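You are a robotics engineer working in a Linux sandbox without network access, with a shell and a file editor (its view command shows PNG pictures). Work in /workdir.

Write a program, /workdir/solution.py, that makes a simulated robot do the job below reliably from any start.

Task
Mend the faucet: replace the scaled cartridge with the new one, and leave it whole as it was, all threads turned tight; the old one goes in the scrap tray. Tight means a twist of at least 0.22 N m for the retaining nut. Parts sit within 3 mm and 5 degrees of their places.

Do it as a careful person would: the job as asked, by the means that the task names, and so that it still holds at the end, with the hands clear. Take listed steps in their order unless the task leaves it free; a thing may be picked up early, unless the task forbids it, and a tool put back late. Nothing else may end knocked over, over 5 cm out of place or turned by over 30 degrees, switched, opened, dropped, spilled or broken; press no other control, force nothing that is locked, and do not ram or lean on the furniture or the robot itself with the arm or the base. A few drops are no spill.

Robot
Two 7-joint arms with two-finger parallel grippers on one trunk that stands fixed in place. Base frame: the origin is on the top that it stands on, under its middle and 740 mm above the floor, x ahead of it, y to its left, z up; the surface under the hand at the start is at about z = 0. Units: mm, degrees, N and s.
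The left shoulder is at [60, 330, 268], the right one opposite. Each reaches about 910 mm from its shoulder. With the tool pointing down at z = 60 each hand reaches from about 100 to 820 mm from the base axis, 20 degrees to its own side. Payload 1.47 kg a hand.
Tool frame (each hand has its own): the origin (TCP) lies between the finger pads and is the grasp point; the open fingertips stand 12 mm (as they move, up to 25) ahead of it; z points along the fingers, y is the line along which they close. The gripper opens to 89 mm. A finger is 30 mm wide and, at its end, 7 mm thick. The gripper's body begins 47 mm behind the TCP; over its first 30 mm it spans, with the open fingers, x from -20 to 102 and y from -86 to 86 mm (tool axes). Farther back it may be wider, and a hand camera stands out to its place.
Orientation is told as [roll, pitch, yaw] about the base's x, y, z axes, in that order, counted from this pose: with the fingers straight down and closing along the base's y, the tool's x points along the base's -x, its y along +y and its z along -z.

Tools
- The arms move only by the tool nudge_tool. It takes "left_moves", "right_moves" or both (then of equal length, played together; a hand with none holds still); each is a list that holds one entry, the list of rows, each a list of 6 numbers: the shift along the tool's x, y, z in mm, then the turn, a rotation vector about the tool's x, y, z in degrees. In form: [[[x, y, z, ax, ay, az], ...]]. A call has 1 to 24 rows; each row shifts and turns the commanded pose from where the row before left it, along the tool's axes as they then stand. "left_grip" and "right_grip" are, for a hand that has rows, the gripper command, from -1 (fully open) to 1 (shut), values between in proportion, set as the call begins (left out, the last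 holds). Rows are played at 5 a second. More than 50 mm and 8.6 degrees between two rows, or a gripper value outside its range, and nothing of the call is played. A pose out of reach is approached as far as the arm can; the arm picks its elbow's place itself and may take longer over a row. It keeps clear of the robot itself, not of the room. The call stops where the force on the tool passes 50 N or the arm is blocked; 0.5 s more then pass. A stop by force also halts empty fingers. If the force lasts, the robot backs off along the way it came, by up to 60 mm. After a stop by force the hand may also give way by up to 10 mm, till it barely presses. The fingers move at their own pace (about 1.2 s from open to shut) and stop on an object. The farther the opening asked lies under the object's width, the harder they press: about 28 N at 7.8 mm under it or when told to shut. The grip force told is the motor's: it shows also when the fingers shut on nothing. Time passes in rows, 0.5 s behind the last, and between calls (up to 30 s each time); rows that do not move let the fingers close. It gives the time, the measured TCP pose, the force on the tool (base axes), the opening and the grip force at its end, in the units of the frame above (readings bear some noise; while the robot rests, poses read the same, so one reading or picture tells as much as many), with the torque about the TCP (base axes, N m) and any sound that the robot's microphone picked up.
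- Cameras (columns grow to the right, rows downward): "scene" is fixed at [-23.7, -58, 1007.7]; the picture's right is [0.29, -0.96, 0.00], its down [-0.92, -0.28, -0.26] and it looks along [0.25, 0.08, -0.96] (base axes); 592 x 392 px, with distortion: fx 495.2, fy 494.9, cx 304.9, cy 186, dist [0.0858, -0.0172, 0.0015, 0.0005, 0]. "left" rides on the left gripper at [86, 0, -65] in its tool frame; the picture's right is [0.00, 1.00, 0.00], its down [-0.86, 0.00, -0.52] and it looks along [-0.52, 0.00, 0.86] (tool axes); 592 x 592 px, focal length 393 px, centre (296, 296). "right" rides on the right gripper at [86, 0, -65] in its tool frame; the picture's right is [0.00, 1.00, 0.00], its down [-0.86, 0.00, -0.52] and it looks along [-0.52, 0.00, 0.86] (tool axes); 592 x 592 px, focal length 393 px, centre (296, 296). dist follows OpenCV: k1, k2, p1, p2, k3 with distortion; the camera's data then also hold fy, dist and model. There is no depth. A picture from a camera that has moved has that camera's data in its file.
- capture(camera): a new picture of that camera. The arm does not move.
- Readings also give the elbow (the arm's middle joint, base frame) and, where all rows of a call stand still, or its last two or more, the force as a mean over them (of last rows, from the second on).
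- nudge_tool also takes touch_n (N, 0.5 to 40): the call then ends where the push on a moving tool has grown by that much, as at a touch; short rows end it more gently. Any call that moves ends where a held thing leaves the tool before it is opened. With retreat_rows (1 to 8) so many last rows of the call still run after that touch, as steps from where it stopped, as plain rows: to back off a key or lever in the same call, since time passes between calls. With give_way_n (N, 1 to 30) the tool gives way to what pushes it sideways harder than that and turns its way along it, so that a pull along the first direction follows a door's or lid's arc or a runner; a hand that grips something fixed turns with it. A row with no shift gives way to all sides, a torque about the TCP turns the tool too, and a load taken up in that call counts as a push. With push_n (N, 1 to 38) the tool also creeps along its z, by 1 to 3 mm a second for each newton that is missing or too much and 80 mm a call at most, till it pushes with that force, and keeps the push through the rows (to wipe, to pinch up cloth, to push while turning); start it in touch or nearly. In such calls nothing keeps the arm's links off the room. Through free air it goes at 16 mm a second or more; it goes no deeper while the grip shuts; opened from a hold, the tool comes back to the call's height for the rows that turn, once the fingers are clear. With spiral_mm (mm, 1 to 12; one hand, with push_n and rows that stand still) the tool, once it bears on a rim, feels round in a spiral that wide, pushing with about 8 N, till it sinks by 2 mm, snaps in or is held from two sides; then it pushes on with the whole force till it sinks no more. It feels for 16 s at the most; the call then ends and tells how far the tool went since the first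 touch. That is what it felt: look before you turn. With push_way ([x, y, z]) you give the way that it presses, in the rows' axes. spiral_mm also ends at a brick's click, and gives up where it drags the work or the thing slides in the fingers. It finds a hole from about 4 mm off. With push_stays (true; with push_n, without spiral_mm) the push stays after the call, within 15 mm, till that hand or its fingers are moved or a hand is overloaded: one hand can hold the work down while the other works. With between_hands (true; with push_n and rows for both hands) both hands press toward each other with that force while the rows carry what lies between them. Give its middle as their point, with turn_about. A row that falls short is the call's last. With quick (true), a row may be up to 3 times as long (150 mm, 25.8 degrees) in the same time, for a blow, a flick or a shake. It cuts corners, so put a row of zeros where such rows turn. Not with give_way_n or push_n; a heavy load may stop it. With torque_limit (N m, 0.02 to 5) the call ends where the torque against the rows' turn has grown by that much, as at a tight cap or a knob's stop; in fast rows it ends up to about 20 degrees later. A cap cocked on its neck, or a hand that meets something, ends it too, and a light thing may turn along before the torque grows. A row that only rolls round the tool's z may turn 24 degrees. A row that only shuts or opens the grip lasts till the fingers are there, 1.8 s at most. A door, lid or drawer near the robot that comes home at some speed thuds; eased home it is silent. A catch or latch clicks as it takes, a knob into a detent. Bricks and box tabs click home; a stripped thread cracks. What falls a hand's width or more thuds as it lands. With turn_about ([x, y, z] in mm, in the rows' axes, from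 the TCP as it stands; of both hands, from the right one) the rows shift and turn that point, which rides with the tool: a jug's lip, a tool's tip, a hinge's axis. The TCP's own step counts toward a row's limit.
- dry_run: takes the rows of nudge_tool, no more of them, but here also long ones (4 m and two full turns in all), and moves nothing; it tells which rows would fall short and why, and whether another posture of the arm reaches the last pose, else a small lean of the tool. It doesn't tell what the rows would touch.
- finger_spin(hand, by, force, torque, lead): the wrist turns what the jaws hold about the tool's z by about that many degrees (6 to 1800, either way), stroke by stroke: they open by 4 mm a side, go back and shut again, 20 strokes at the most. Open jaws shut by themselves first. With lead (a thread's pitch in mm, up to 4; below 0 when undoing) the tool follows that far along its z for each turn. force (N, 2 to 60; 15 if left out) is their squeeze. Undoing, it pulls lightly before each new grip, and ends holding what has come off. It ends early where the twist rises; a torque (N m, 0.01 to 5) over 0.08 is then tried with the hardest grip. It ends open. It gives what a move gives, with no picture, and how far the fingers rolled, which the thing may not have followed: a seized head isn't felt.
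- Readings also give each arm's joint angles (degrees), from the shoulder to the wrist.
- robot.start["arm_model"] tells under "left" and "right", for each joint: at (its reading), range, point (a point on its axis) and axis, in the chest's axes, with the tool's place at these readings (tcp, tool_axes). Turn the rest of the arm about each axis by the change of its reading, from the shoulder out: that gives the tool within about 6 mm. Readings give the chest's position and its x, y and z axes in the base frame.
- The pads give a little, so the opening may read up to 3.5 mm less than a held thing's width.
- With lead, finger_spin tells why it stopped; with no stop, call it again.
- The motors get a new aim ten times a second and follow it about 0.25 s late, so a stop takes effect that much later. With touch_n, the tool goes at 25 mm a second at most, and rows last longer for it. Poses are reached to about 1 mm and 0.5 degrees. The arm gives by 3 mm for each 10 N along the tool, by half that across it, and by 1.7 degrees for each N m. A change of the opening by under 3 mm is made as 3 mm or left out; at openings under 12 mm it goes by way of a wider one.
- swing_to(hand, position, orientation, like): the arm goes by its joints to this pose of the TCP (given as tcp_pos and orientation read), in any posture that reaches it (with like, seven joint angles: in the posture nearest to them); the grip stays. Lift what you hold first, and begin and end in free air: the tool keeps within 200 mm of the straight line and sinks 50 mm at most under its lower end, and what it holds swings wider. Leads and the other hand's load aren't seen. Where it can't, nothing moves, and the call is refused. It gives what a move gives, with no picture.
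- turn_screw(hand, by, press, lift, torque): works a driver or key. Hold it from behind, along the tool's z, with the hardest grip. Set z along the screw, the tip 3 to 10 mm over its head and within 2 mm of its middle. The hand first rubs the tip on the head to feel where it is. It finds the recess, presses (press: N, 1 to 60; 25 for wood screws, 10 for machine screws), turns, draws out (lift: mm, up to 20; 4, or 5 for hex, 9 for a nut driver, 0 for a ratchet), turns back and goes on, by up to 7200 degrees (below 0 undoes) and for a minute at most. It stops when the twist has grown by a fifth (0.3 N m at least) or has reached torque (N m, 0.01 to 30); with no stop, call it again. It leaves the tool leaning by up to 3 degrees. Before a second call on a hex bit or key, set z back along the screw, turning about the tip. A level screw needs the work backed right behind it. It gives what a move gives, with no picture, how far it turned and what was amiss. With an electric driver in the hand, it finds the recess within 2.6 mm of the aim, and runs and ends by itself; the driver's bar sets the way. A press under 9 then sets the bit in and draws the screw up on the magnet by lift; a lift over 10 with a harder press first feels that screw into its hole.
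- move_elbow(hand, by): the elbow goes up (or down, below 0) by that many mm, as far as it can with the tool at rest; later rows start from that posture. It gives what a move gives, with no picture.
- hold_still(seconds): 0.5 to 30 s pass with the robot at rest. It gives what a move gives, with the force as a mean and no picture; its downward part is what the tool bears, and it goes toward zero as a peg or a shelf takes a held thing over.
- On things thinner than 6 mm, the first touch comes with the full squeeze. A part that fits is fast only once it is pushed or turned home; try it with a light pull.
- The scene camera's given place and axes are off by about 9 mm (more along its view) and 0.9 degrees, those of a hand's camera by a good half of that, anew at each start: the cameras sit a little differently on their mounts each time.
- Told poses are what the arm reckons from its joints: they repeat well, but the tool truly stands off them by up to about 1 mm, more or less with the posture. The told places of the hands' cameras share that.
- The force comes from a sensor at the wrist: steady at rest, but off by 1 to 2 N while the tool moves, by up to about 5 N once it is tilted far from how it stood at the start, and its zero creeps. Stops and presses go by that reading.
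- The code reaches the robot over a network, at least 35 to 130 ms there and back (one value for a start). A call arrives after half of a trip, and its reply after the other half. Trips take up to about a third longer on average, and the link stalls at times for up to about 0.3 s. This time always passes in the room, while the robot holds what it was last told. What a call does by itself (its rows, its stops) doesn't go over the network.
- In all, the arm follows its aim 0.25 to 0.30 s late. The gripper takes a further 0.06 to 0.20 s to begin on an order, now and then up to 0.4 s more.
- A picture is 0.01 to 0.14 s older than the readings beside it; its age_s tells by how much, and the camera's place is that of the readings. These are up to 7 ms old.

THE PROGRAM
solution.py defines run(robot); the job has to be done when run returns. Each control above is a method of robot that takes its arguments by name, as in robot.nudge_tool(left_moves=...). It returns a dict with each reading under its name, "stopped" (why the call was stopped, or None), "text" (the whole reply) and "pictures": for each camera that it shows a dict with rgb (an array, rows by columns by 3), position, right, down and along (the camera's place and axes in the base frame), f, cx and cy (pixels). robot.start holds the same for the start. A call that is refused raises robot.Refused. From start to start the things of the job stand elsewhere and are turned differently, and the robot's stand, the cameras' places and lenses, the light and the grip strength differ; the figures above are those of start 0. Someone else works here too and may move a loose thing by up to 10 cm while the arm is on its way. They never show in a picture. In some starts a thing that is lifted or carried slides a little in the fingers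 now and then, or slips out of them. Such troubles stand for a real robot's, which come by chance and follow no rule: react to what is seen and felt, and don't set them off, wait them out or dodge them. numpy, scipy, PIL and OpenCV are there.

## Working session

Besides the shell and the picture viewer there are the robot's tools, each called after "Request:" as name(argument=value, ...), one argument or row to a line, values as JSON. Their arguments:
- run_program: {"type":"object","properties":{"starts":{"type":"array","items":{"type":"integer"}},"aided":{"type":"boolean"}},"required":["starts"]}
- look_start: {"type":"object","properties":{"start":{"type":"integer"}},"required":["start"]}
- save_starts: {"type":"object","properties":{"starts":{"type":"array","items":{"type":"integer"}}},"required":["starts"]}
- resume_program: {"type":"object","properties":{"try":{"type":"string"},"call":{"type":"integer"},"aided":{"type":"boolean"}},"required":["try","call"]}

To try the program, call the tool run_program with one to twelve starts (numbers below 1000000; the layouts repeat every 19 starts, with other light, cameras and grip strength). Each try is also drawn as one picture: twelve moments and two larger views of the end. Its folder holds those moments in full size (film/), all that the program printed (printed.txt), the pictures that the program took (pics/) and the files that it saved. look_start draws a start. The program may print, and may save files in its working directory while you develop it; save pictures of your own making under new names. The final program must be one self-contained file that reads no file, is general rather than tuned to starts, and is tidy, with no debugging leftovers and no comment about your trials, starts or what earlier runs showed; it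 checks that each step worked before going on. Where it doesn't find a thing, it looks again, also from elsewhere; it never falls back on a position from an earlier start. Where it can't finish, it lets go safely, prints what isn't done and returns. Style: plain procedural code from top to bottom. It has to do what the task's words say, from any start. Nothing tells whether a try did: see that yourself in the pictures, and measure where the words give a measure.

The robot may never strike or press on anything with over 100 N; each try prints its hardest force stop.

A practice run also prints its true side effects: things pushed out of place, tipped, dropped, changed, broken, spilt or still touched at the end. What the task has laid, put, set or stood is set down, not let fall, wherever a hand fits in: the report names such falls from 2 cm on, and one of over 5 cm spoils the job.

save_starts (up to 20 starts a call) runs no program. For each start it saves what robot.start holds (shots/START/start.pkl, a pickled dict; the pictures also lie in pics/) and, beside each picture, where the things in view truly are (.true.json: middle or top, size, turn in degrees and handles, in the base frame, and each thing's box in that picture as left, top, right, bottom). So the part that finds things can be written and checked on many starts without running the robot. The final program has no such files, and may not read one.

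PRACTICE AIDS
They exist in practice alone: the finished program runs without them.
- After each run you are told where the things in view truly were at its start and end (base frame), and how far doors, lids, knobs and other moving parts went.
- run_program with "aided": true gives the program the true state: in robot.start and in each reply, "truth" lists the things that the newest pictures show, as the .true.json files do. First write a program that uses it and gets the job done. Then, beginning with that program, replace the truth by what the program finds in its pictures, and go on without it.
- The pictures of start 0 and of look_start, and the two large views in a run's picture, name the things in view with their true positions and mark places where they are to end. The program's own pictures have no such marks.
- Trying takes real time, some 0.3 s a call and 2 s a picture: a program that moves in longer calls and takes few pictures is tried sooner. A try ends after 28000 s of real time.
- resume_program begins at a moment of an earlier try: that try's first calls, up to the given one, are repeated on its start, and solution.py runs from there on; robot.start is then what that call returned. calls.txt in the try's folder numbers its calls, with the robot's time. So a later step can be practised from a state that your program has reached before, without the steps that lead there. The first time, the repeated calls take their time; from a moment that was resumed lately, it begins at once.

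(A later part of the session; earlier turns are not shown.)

```bash
cd /workdir; cat src/e_job.py; cat dev/dbg.py; cat build.sh; cat dev/summ.py; cat dev/ed.py
```

```text
# ---------------------------------------------------------------- taking and setting down

def fitting_grips(hand, part):
    """The grips with which the part can also be put into the faucet."""
    form = PARTS[part['kind']]
    return [dict(turn=turn, tilt=0, hold=form['hold'], width=form['width'], opening=form['opening'], fits=True)
            for turn in form['turns'] if not part['tip']
            if part['kind'] == 'nut' or abs(wrist_roll(hand, room['faucet'][0], seated_yaw(part['kind']) + turn)) < 130]


def shifting_grips(part):
    """The grips that serve only to move the part to a better place; a cartridge is taken by its neck."""
    form = PARTS[part['kind']]
    if part['tip'] == 180:
        return []
    if part['tip']:
        hold, width = (67, 22.0) if part['kind'] == 'cartridge' else (35, 35.0)
        return [dict(turn=0, tilt=-35, hold=hold, width=width, opening=width + 22, fits=False)]
    if part['kind'] == 'cartridge':
        return [dict(turn=turn, tilt=tilt, hold=63 + 0.12 * abs(tilt), width=22.0, opening=42, fits=False)
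                for turn in range(0, 360, 15) for tilt in (0, -20, 20, -35, 35)]
    return [dict(turn=turn, tilt=0, hold=form['hold'], width=form['width'], opening=form['opening'], fits=False)
            for turn in form['turns']]


def way_out(stop):
    """The stops by which a gripped part leaves the table; a leaning hand first draws it out sideways."""
    place, heading, tilt = stop
    aside = np.r_[-45 * np.sign(tilt) * unit(heading), 0] if abs(tilt) < 45 else np.zeros(3)
    return [(place + shift, heading, tilt) for shift in (5 * UP, 5 * UP + aside, 20 * UP + aside)]


def best_grip(hand, part, grips, least_gap):
    """The roomiest of the grips that the arm reaches, or None."""
    blocks = obstacles(without=['faucet' if part['fitted'] else part['name']])
    choices = []
    for grip in grips:
        stop = pick_stop(grip, part)
        way = [backed_off(stop, by)[0] for by in (0, 25, LOOK_FROM)]
        gap = clearance(hand_balls(grip['opening']), way, tool_axes(*stop[1:]), blocks).min()
        roll = abs(wrist_roll(hand, stop[0], stop[1]))
        swing = abs(wrap(stop[1] - stop_of(aim[hand])[1]))
        folded = max(0, 220 - elbow_room(hand, way_out(stop)[-1]))
        if gap > least_gap and roll < 130:
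            choices.append((min(gap, 20) - 0.04 * roll - 0.03 * swing - 0.1 * abs(grip['tilt']) - 0.3 * folded, grip, stop))
    for _, grip, stop in sorted(choices, key=lambda choice: -choice[0])[:25]:
        if in_reach(hand, [backed_off(stop, 130), stop] + way_out(stop)):
            return grip
    return None


def choose_grip(worker, part):
    """The hand that takes the part, and its grip."""
    retire(other(worker))
    grip = best_grip(worker, part, fitting_grips(worker, part), 7)
    if grip:
        return worker, grip
    for least_gap in (7, 0):
        for hand in (worker, other(worker)):
            retire(other(hand))
            grip = best_grip(hand, part, shifting_grips(part), least_gap)
            if grip:
                return hand, grip
    raise Trouble(f'no hand can get at the {part["name"]}')


def hover_over(worker, part):
    """Brings a hand before the part and sees it from there; gives that hand and its grip."""
    for _ in range(8):
        if part['lost']:
            search(worker, part)
        hand, grip = choose_grip(worker, part)
        expected = pick_stop(grip, part)
        travel(hand, backed_off(expected, LOOK_FROM), grip['opening'])
        part['lost'] = not sight(hand, part)
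        found = pick_stop(grip, part)
        if not part['lost'] and np.linalg.norm(found[0] - expected[0]) < 8 and abs(wrap(found[1] - expected[1])) < 12:
            return hand, grip
    raise Trouble(f'the {part["name"]} can not be pinned down')


def grasp(hand, part, grip):
    """Shuts the fingers on the part below them. False, with the hand back up, where that fails."""
    stop = pick_stop(grip, part)
    settle(hand, backed_off(stop, LOOK_FROM - 12))
    if ease_to(hand, stop):
        set_jaws(hand, 0)
        if holds(hand, grip):
            held[hand] = part, grip
            return True
        set_jaws(hand, grip['opening'])
    go(hand, [backed_off(stop, LOOK_FROM)])
    return False


def lift(hand):
    part, grip = held[hand]
    if part['fitted']:
        if part['kind'] == 'nut':
            unscrew(hand)
        under = [each['foot'] + PARTS[each['kind']]['height'] for each in parts.values()
                 if each['fitted'] and each is not part]
        rise = max(under + [BODY_TOP]) + 16 - part['foot']
        go(hand, [shifted(hand, 8 * UP)], step=3)
        go(hand, [shifted(hand, (rise - 8) * UP)], step=10)
        part['fitted'] = False
    else:
        place, heading, _ = stop_of(aim[hand])
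        go(hand, way_out((place, heading, pick_stop(grip, part)[2])), step=10)


def release(hand):
    _, grip = held.pop(hand)
    set_jaws(hand, grip['opening'])
    go(hand, [backed_off(stop_of(aim[hand]), LOOK_FROM)], step=20)


def stand(hand, place, yaw, foot):
    """Lowers the held part till the table or the tray bears it. False, with it back up, where it meets something else."""
    part, grip = held[hand]
    stop = grip_stop(grip, place, yaw, foot)
    travel(hand, (stop[0] + 22 * UP, *stop[1:]))
    if bear_down(hand, 4) > stop[0][2] + 16:
        go(hand, [shifted(hand, 25 * UP)], step=10)
        return False
    part.update(place=place, yaw=yaw, foot=foot, tip=0, lost=bool(part['tip']))
    release(hand)
    return True


def set_aside(hand, worker):
    part, grip = held[hand]
    for _ in range(3):
        place, yaw = free_spot(hand, part, grip, worker)
        if stand(hand, place, yaw, 0):
            return True
        cv2.circle(room['bare'], np.rint((place - MAP_CORNER) / MAP_CELL).astype(int), int(70 / MAP_CELL), 0, -1)
    raise Trouble(f'the {part["name"]} can not be set down')


def into_tray(hand, worker):
    part, grip = held[hand]
    for _ in range(4):
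        middle, yaw = room['tray']
        blocks = obstacles(without=['tray'])
        choices = []
        for offset in [(along, across) for along in (-32, 0, 32) for across in (-16, 0, 16)]:
            place = middle + turned(offset, yaw)
            for heading in range(0, 360, 20):
                stop = grip_stop(grip, place, heading - grip['turn'], TRAY_FLOOR)
                gap = clearance(hand_balls(grip['opening']), stop[0], tool_axes(*stop[1:]), blocks)
                merit = (min(gap, 25) + 0.5 * min(elbow_room(hand, stop), 230) - 0.1 * np.linalg.norm(offset)
                         - 0.04 * abs(wrist_roll(hand, place, heading)))
                choices.append((merit, place, stop))
        place, stop = next(((place, stop) for _, place, stop in sorted(choices, key=lambda choice: -choice[0])[:60:2]
                            if in_reach(hand, [backed_off(stop, 80), stop])), (None, None))
        if stop is None:
            raise Trouble('the tray is out of reach')
        travel(hand, backed_off(stop, 70))
        sight_tray(hand)
        place = room['tray'][0] + turned(place - middle, wrap(room['tray'][1] - yaw, 180))
        if distance(room['tray'][0], middle) < 15 and stand(hand, place, stop[1] - grip['turn'], TRAY_FLOOR):
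            return True
    raise Trouble('the old cartridge can not be set into the tray')


# ---------------------------------------------------------------- work at the faucet

def roll_by(hand, angle, rate, rise=0.0, **options):
    """Turns the hand about the faucet's axis, counter-clockwise for angles above 0."""
    place, heading, _ = stop_of(aim[hand])
    shares = np.linspace(0, 1, int(np.ceil(abs(angle) / rate)) + 1)[1:]
    return play(hand, [(place + share * rise * UP, tool_axes(heading + share * angle, 0)) for share in shares], **options)


def regrip_nut(hand, toward, height):
    """Lets the nut go, winds the wrist by whole flats up to that roll and grips again."""
    part, grip = held.pop(hand)
    place, heading, _ = stop_of(aim[hand])
    angle = 60 * np.trunc((toward - wrist_roll(hand, place, heading)) / 60)
    set_jaws(hand, 46)
    roll_by(hand, angle, 20)
    settle(hand, (np.r_[room['faucet'][0], height], heading + angle, 0))
    set_jaws(hand, 0)
    held[hand] = part, grip


def is_fast(hand):
    """Whether the held part resists a light pull."""
    stop = stop_of(aim[hand])
    play(hand, path(hand, [(stop[0] + 4 * UP, *stop[1:])], step=2))
    fast = upward_force(hand) < -2.8
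    play(hand, path(hand, [stop]))
    return fast


def unscrew(hand):
    height = aim[hand][0][2]
    for stroke in range(16):
        regrip_nut(hand, -110, height)
        rise = THREAD_PITCH / 2 if stroke < 6 else 0
        roll_by(hand, 180, 15, rise)
        height += rise
        if stroke >= 5 and not is_fast(hand):
            return
    raise Trouble('the retaining nut does not come off')


def twist(hand, samples):
    """The mean torque against tightening."""
    torques = []
    for _ in range(samples):
        reading.update(robot.hold_still(seconds=0.5))
        torques.append(reading[hand + '_ft_torque'][2])
    return float(np.mean(torques))


def tighten(hand, zero):
    """Turns the seated nut in small steps until the measured twist is enough."""
    for _ in range(16):
        roll_by(hand, -2, 2)
        torque = twist(hand, 3) - zero
        if torque > NUT_TWIST - 0.05:
            torque = twist(hand, 12) - zero
        slipping = reading[hand + '_grip_width'] > PARTS['nut']['width'] + 1
        if torque > NUT_TWIST or slipping and torque > 0.27:
            print(f'The nut is turned with {torque:.2f} N m.')
            roll_by(hand, 2, 2)
            return True
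        if slipping:
            break
    return False


def screw_on(hand, zero):
    """Turns the nut down its thread and tight. False where it does not take the thread."""
    lowest = PARTS['nut']['seat'] + PARTS['nut']['hold']
    turns = 0.0
    for _ in range(30):
        roll = wrist_roll(hand, *stop_of(aim[hand])[:2])
        if roll < -65:
            if turns > 3.4 and not is_fast(hand):
                break
            regrip_nut(hand, 110, lowest + max(0, 3 - turns) * THREAD_PITCH)
            continue
        stroke = min(roll + 100, 180)
        free = roll_by(hand, -stroke, 12, -2 * THREAD_PITCH * stroke / 360, torque_limit=0.14)
        turns += (roll - wrist_roll(hand, *stop_of(aim[hand])[:2])) / 360
        if not free and (twist(hand, 3) - zero > 0.04 or turns > 2.7) and tighten(hand, zero):
            return True
    return False


def press_top(hand, part, force):
    """Pushes the part home with the fingertips. False where its top then stands too high."""
    form = PARTS[part['kind']]
    opening = 18
    level = form['seat'] + form['height'] + fingertips(opening)
    heading = stop_of(aim[hand])[1]
    set_jaws(hand, opening)
    settle(hand, (np.r_[room['faucet'][0], level + 10], heading, 0))
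    bear_down(hand, 5)
    high = bear_down(hand, force) - level
    go(hand, [(np.r_[room['faucet'][0], level + 30], heading, 0)], step=15)
    return high < 2.0


def into_faucet(hand, worker):
    """Fits the held part. False where it is not home; it then lies on the table or loosely on the faucet."""
    part, grip = held[hand]
    form = PARTS[part['kind']]
    place, yaw = room['faucet'][0], seated_yaw(part['kind'])
    if part['kind'] == 'nut':
        yaw = outward(hand, place) + 90 - grip['turn']
    seat = grip_stop(grip, place, yaw, form['seat'])
    top = max([each['foot'] + PARTS[each['kind']]['height'] for each in parts.values() if each['fitted']] + [BODY_TOP])
    above = backed_off(seat, top + 16 - form['seat'])
    travel(hand, above)
    settle(hand, above)
    zero = twist(hand, 3) if part['kind'] == 'nut' else 0
    limit = seat[0][2] + (13 if part['kind'] == 'nut' else 9)
    height = bear_down(hand, 6)
    if height > limit:
        height = bear_down(hand, 9, spiral_mm=4)
    if height > limit or part['kind'] == 'nut' and not screw_on(hand, zero):
        go(hand, [shifted(hand, (above[0][2] - aim[hand][0][2]) * UP)], step=10)
        set_aside(hand, worker)
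        return False
    part.update(place=place, yaw=stop_of(aim[hand])[1] - grip['turn'], foot=form['seat'], fitted=True)
    release(hand)
    return part['kind'] == 'cartridge' or press_top(hand, part, 5 if part['kind'] == 'nut' else 30)


def shift_part(worker, name, deliver):
    """Takes the part and delivers it, beginning anew where it slips or does not go home."""
    part, misses = parts[name], 0
    for _ in range(12):
        hand = worker
        try:
            hand, grip = hover_over(worker, part)
            if not grasp(hand, part, grip):
                misses += 1
                part['lost'] = not part['fitted'] or misses > 1
                continue
            lift(hand)
            if not grip['fits']:
                set_aside(hand, worker)
            elif deliver(hand, worker):
                return
        except Dropped:
            print(f'The {name} slipped from the fingers.')
            held.pop(hand)
            place = aim[hand][0][:2]
            if distance(place, room['faucet'][0]) < 8:
                part.update(place=room['faucet'][0], foot=PARTS[part['kind']]['seat'], fitted=True)
            else:
                part.update(place=place, foot=0, fitted=False, lost=True)
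            go(hand, [shifted(hand, 60 * UP)])
    raise Trouble(f'the {name} does not get to its place')


def let_go_safely(hand):
    """Lowers what the hand holds onto whatever is beneath and lifts the hand away."""
    try:
        if hand in held:
            bear_down(hand, 5)
            release(hand)
    except (Trouble, Dropped, robot.Refused):
        held.pop(hand, None)
    try:
        retire(hand)
    except (Trouble, robot.Refused):
        print(f'The {hand} hand could not be lifted away.')


def run(the_robot):
    global robot
    robot = the_robot
    reading.update(robot.start)
    for hand in HANDS:
        aim[hand] = measured(hand)
        shoulder[hand] = np.array(robot.start['arm_model'][hand]['point'][0][:2])
        rest_side[hand] = outward(hand, aim[hand][0])
        mounting[hand] = np.zeros(6)
    steps = [('take the lever off', 'lever', set_aside),
             ('take the dome cover off', 'dome', set_aside),
             ('unscrew the retaining nut', 'nut', set_aside),
             ('put the old cartridge into the tray', 'old cartridge', into_tray),
             ('put the new cartridge in', 'new cartridge', into_faucet),
             ('screw the retaining nut tight', 'nut', into_faucet),
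             ('put the dome cover on', 'dome', into_faucet),
             ('put the lever on', 'lever', into_faucet)]
    try:
        views = survey()
        worker = 'left' if room['faucet'][0][1] > -25 else 'right'
        centre_on_faucet(worker, views)
        while steps:
            shift_part(worker, *steps[0][1:])
            steps.pop(0)
        print('The faucet is mended.')
    except (Trouble, robot.Refused) as trouble:
        print(f'Giving up: {trouble}. Not done: ' + '; '.join(step[0] for step in steps))
    for hand in HANDS:
        let_go_safely(hand)


import pickle, sys, traceback, time
_N = [0]
def log(*a):
    with open('log.txt', 'a') as f: print(*a, file=f)
def _stack():
    return [x.name for x in traceback.extract_stack()[:-2] if x.filename == __file__ and x.name not in ('run', 'play', 'go', '<genexpr>', '<lambda>', 'shift_part', 'w', 'f')]
def _p(p): return (p['name'], p['place'].round(1).tolist(), round(float(p['yaw'])), float(p['foot']), p['tip'])
def _wrap(name):
    g = globals()[name]
    def w(*a, **k):
        t = time.process_time(); r = g(*a, **k)
        log('   ##', name, r if isinstance(r, (bool, np.bool_)) else round(float(r), 2) if name == 'best_score' else '', [_p(x) for x in a if isinstance(x, dict) and 'fitted' in x] or '',
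            {k: (v[0].round(1).tolist(), round(float(v[1]), 1)) for k, v in room.items() if k != 'bare'} if name in ('survey', 'calibrate', 'sight_tray') else '',
            {h: m.round(1).tolist() for h, m in mounting.items()} if name == 'calibrate' else '', 'cpu %.1f' % (time.process_time() - t))
        return r
    globals()[name] = w
for _n in ('survey', 'calibrate', 'find', 'find_key', 'sight', 'sight_tray', 'best_score', 'grasp'): _wrap(_n)
class _Spy:
    def __init__(s, r): s.r = r; s.start = r.start; s.Refused = r.Refused; s.n = 0
    def __getattr__(s, k):
        def f(**kw):
            st = _stack()
            try: r = getattr(s.r, k)(**kw)
            except s.r.Refused as e:
                log('REFUSED', k, e); raise
            s.n += 1
            if k == 'capture':
                _N[0] += 1; cam = kw['camera']; name = st[-2] if len(st) > 1 else 'x'
                pickle.dump(dict(pic=r['pictures'][cam], hand=cam, r={k: v for k, v in reading.items() if k not in ('pictures', 'truth')}, truth=r.get('truth'),
                     parts={k: dict(v) for k, v in parts.items()}, room={k: v for k, v in room.items()}, mounting=dict(mounting), held={h: (p['name'], g) for h, (p, g) in held.items()}), open(f'p{_N[0]:02d}_{name}.pkl', 'wb'))
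                log(s.n, '   snap', _N[0], name, [(o['name'], o['centre'][:2], o['foot_top_z'][0], o['yaw'], o['tilt']) for o in r.get('truth') or [] if 'centre' in o and o['name'] not in ('leaflet', 'scrap tray')] if name not in ('overview', 'centre_on_faucet') else '')
                return r
            if k == 'dry_run':
                if 'fall short' in r['text']: log(s.n, '   dry', '/'.join(x for x in st if x not in ('can_follow',))[-40:], r['text'][:150].replace('\n', ' '))
                return r
            h = kw.get('hand') or ('left' if 'left_moves' in kw else 'right' if 'right_moves' in kw else s.h); s.h = h
            o = {a: b for a, b in kw.items() if 'moves' not in a and a not in ('push_way', 'hand', 'seconds', 'position', 'orientation', 'like')}
            if k == 'hold_still': log(s.n, '     T', r[h + '_ft_torque'][2], r[h + '_grip_width']); return r
            log(s.n, 't%.0f' % r['time'], '/'.join(st[-3:]), h[0], r[h + '_tcp_pos'], 'o', r[h + '_orientation'], 'F', r[h + '_force'], 'Tz', r[h + '_ft_torque'][2], 'w', r[h + '_grip_width'], 'q', [int(v) for v in r[h + '_joint angles']], {a.replace(h + '_', ''): round(b, 2) for a, b in o.items()} or '')
            for l in r['text'].split('\n'):
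                if not l.startswith(('time', 'left_', 'right_', 'chest', 'left joints', 'right joints')): log('   >>', l[:200])
            return r
        return f
_run = run
def run(r):
    _run(_Spy(r))
#!/bin/bash
# build.sh dev|final [extra]
cd /workdir
S="src/a_head.py src/b_motion.py src/d_room.py src/c_match.py src/c_shapes.py src/c_see.py src/e_job.py"
case $1 in
 dev) cat $S dev/dbg.py $2 > solution.py;;
 final) cat $S > solution.py;;
esac
python3 -c "import ast;ast.parse(open('solution.py').read())" && wc -l solution.py
import sys,glob,re,os
for d in sorted(glob.glob(f'runs/{sys.argv[1]}_start*')):
    if not os.path.exists(d+'/log.txt'): continue
    L=open(d+'/log.txt').read().split('\n')
    out=[];last=None
    for l in L:
        m=re.match(r'\d+ t\d+ (\S+) ([lr]) \[(\S+), (\S+), (\S+)\]',l)
        if m:
            if last and 'bear_down' in last[0] and 'bear_down' not in m[1]: out.append(last[0].split('/')[-2][:2]+'%.0f'%last[1])
            last=(m[1],float(m[5])); h=m[2]
        elif '## grasp' in l: out.append(('' if 'True' in l else '!')+h.upper()+':'+re.search(r"\('(\w+)",l)[1])
        elif '## sight False' in l: out.append('UNSEEN')
        elif '## find ' in l: out.append('find'+('' if 'True' in l else '!'))
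        elif '## find_key False' in l: out.append('nokey')
        elif 'heard' in l: out.append('*'+l.split()[-1][:2])
        elif 'spiral' in l and '>>' in l: out.append('SPIRAL')
        elif 'left the tool' in l: out.append('DROP')
        elif 'out of reach' in l: out.append('OOR')
    print(d.split('start')[1],int(d.split('start')[1])%19,' '.join(out))
def sub(f,a,b,c=1):
    s=open(f).read(); assert a in s,(f,a); open(f,'w').write(s.replace(a,b) if c==0 else s.replace(a,b,c))
def between(f,a,b,new):
    s=open(f).read(); i=s.index(a); j=s.index(b,i+1) if b else len(s); open(f,'w').write(s[:i]+new+s[j:])
A,B,C,D,E=['/workdir/src/'+n for n in ('a_head.py','b_motion.py','c_see.py','d_room.py','e_job.py')]
```

```bash
cd /workdir; dmesg 2>/dev/null | tail -5; ls runs | tail -20; ls -la runs/026_start135 runs/026_start136 | head -70; tail -3 runs/026_start135/log.txt | cut -c1-250; tail -3 runs/026_start135/calls.txt; du -sh runs; df -h /workdir | tail -1
```

```text
024_start122
024_start124
024_start125
024_start127
024_start128
024_start131
024_start132
025_start114
026_start134
026_start135
026_start136
026_start137
026_start138
026_start139
026_start140
026_start141
026_start142
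026_start143
026_start144
026_start145
runs/026_start135:
total 12520
drwxr-xr-x  4 agent agent    4096 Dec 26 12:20 .
drwxr-xr-x 61 agent agent    4096 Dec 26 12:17 ..
-rw-r--r--  1 agent agent     915 Jan  1  1970 calls.txt
drwxr-xr-x  2 agent agent    4096 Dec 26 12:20 film
-rw-r--r--  1 agent agent 1437820 Jan  1  1970 film.png
-rw-r--r--  1 agent agent    4299 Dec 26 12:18 log.txt
-rw-r--r--  1 agent agent 1056355 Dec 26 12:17 p01_overview.pkl
-rw-r--r--  1 agent agent 1056346 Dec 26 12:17 p02_overview.pkl
-rw-r--r--  1 agent agent 1056351 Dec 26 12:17 p03_overview.pkl
-rw-r--r--  1 agent agent 1056235 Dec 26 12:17 p04_overview.pkl
-rw-r--r--  1 agent agent 1056234 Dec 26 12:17 p05_overview.pkl
-rw-r--r--  1 agent agent 1056239 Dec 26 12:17 p06_overview.pkl
-rw-r--r--  1 agent agent 1234037 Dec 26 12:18 p07_centre_on_faucet.pkl
-rw-r--r--  1 agent agent 1234036 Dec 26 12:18 p08_centre_on_faucet.pkl
-rw-r--r--  1 agent agent 1234040 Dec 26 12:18 p09_centre_on_faucet.pkl
-rw-r--r--  1 agent agent 1234043 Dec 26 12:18 p10_centre_on_faucet.pkl
drwxr-xr-x  2 agent agent    4096 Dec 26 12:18 pics
-rw-r--r--  1 agent agent       0 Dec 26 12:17 printed.txt
-rw-r--r--  1 agent agent   59401 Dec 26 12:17 solution.py

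runs/026_start136:
total 12452
drwxr-xr-x  4 agent agent    4096 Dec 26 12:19 .
drwxr-xr-x 61 agent agent    4096 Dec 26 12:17 ..
-rw-r--r--  1 agent agent     676 Jan  1  1970 calls.txt
drwxr-xr-x  2 agent agent    4096 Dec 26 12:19 film
-rw-r--r--  1 agent agent 1376089 Jan  1  1970 film.png
-rw-r--r--  1 agent agent    2773 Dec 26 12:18 log.txt
-rw-r--r--  1 agent agent 1056235 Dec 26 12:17 p01_overview.pkl
-rw-r--r--  1 agent agent 1056228 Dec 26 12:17 p02_overview.pkl
-rw-r--r--  1 agent agent 1056227 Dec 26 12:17 p03_overview.pkl
-rw-r--r--  1 agent agent 1056232 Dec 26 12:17 p04_overview.pkl
-rw-r--r--  1 agent agent 1056230 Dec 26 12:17 p05_overview.pkl
-rw-r--r--  1 agent agent 1056228 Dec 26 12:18 p06_overview.pkl
-rw-r--r--  1 agent agent 1234028 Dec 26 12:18 p07_centre_on_faucet.pkl
-rw-r--r--  1 agent agent 1234037 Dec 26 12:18 p08_centre_on_faucet.pkl
-rw-r--r--  1 agent agent 1234033 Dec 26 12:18 p09_centre_on_faucet.pkl
-rw-r--r--  1 agent agent 1234028 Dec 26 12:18 p10_centre_on_faucet.pkl
drwxr-xr-x  2 agent agent    4096 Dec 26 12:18 pics
-rw-r--r--  1 agent agent       0 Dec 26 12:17 printed.txt
-rw-r--r--  1 agent agent   59401 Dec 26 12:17 solution.py
45 t70 lift l [284.5, 210.7, 141.7] o [0.1, -0.3, -114.7] F [-0.2, -0.2, -1.1] Tz 0.0 w 41.6 q [-25, -60, 52, 161, 46, 72, 54] 
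   >> heard: pop
46 t71 lift l [284.9, 210.7, 162.9] o [-0.1, -0.3, -114.8] F [0.3, -0.6, -0.1] Tz 0.01 w 40.7 q [-25, -61, 48, 159, 42, 75, 55] 
46 71.3 s nudge_tool
47 76.2 s dry_run
48 77.5 s dry_run
1.4G	runs
/dev/vda        252G  3.0G   79G   4% /
```

```bash
cd /workdir; grep -n -E "##|snap|heard|>>" runs/026_start137/log.txt | cut -c1-420 | head -70; cat runs/026_start137/printed.txt
```

```text
5:6    snap 1 overview 
7:9    snap 2 overview 
9:12    snap 3 overview 
14:18    snap 4 overview 
16:21    snap 5 overview 
18:24    snap 6 overview 
19:   ## best_score 0.55    cpu 0.0
20:   ## best_score 0.72    cpu 0.0
21:   ## best_score 0.57    cpu 0.0
22:   ## survey   {'leaflet': ([376.5, -182.0], 4.0), 'faucet': ([252.9, -146.2], 289.5), 'tray': ([192.5, -438.8], 73.8)}  cpu 7.8
24:27    snap 7 centre_on_faucet 
26:30    snap 8 centre_on_faucet 
28:33    snap 9 centre_on_faucet 
30:36    snap 10 centre_on_faucet 
31:   ## calibrate True  {'leaflet': ([376.5, -182.0], 4.0), 'faucet': ([253.2, -150.2], 290.0), 'tray': ([192.5, -438.8], 73.8)} {'left': [2.5, -0.5, -8.1, 0.3, -0.0, 0.3], 'right': [-3.9, 5.1, 2.7, -0.3, -0.1, 1.0]} cpu 0.6
33:   ## sight True [('lever', [253.2, -150.2], 290, 107.0, 0)]   cpu 0.0
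37:   ## grasp True [('lever', [253.2, -150.2], 290, 107.0, 0)]   cpu 0.0
39:   >> heard: pop
53:   ## sight True [('dome', [253.2, -150.2], 290, 88.0, 0)]   cpu 0.0
57:   >> heard: pop
58:   ## grasp True [('dome', [253.2, -150.2], 290, 88.0, 0)]   cpu 0.0
67:76    snap 11 sight [('cartridge', [147.0, 125.0], 0.0, 109.0, 0), ('retaining nut', [253.0, -150.0], 80.0, -70.0, 0), ('dome cover', [148.0, -29.0], 0.0, -120.0, 0), ('faucet lever', [244.0, 34.0], 0.0, 80.0, 0), ('scaled cartridge', [253.0, -149.0], 46.0, -70.0, 0)]
68:   ## sight True [('nut', [253.2, -150.2], 287, 80.0, 0)]   cpu 0.2
72:   ## grasp True [('nut', [253.2, -150.2], 287, 80.0, 0)]   cpu 0.0
124:   ## sight True [('old cartridge', [253.2, -150.2], 470, 46.0, 0)]   cpu 0.0
128:   ## grasp True [('old cartridge', [253.2, -150.2], 470, 46.0, 0)]   cpu 0.0
132:143    snap 12 sight_tray [('cartridge', [147.0, 125.0], 0.0, 109.0, 0), ('dome cover', [148.0, -29.0], 0.0, -120.0, 0), ('faucet lever', [244.0, 34.0], 0.0, 80.0, 0), ('scaled cartridge', [201.0, -476.0], 73.0, 139.0, 0)]
133:   ## best_score 0.41    cpu 0.0
134:   ## sight_tray   {'leaflet': ([376.5, -182.0], 4.0), 'faucet': ([253.2, -150.2], 290.0), 'tray': ([191.2, -436.2], 74.2)}  cpu 0.2
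141:153    snap 13 views_round [('cartridge', [147.0, 125.0], 0.0, 109.0, 0), ('retaining nut', [330.0, 76.0], 0.0, 110.0, 0), ('dome cover', [148.0, -29.0], 0.0, -120.0, 0), ('faucet lever', [244.0, 34.0], 0.0, 80.0, 0)]
143:157    snap 14 views_round [('cartridge', [147.0, 125.0], 0.0, 109.0, 0), ('retaining nut', [330.0, 76.0], 0.0, 110.0, 0), ('dome cover', [148.0, -29.0], 0.0, -120.0, 0), ('faucet lever', [244.0, 34.0], 0.0, 80.0, 0)]
145:161    snap 15 views_round [('cartridge', [147.0, 125.0], 0.0, 109.0, 0), ('retaining nut', [330.0, 76.0], 0.0, 110.0, 0), ('dome cover', [148.0, -29.0], 0.0, -120.0, 0), ('faucet lever', [244.0, 34.0], 0.0, 80.0, 0)]
146:   ## best_score 0.57    cpu 0.0
147:   ## find True [('new cartridge', [146.7, 124.4], 0, 0.0, 0)]   cpu 3.0
148:   ## find_key True [('new cartridge', [146.7, 124.4], 300, 0.0, 0)]   cpu 0.1
150:165    snap 16 sight [('cartridge', [147.0, 125.0], 0.0, 109.0, 0), ('retaining nut', [330.0, 76.0], 0.0, 110.0, 0), ('dome cover', [148.0, -29.0], 0.0, -120.0, 0), ('faucet lever', [244.0, 34.0], 0.0, 80.0, 0)]
151:   ## find_key False [('new cartridge', [146.7, 124.9], 300, 0.0, 0)]   cpu 0.0
152:   ## sight True [('new cartridge', [146.7, 124.9], 300, 0.0, 0)]   cpu 0.1
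156:   ## grasp True [('new cartridge', [146.7, 124.9], 300, 0.0, 0)]   cpu 0.0
168:183    snap 17 sight [('cartridge', [253.0, -149.0], 46.0, -70.0, 0), ('retaining nut', [330.0, 76.0], 0.0, 110.0, 0), ('dome cover', [148.0, -29.0], 0.0, -120.0, 0), ('faucet lever', [244.0, 34.0], 0.0, 80.0, 0)]
169:   ## sight True [('nut', [329.2, 75.3], 51, 0.0, 0)]   cpu 0.1
173:   ## grasp True [('nut', [329.2, 75.3], 51, 0.0, 0)]   cpu 0.0
215:   >> stopped in row 3 (right hand): the torque grew by the amount asked; the commanded pose is now the measured one
316:331    snap 18 sight [('cartridge', [253.0, -149.0], 46.0, -70.0, 0), ('dome cover', [148.0, -29.0], 0.0, -120.0, 0), ('faucet lever', [244.0, 34.0], 0.0, 80.0, 0)]
317:   ## sight True [('dome', [149.0, -30.7], -120, 0.0, 0)]   cpu 0.1
322:   ## grasp True [('dome', [149.0, -30.7], -120, 0.0, 0)]   cpu 0.0
330:   >> the right tool went since the first touch: [-2.2, 1.1, -12.2]
331:   >> stopped in row 8 (right hand): it sank and bears again, or is held from two sides; the commanded pose is now the measured one
338:   >> heard: snap
341:354    snap 19 sight [('cartridge', [253.0, -149.0], 46.0, -70.0, 0), ('dome cover', [253.0, -150.0], 88.0, -75.0, 0), ('faucet lever', [244.0, 34.0], 0.0, 80.0, 0)]
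342:   ## sight True [('lever', [238.7, 0.0], 79, 0.0, 0)]   cpu 0.1
347:   ## grasp True [('lever', [238.7, 0.0], 79, 0.0, 0)]   cpu 0.0
353:   >> the right tool went since the first touch: [-1.8, -0.1, -12.0]
354:   >> stopped in row 8 (right hand): it sank and bears again, or is held from two sides; the commanded pose is now the measured one
361:   >> heard: snap
The nut is turned with 0.36 N m.
The faucet is mended.
```

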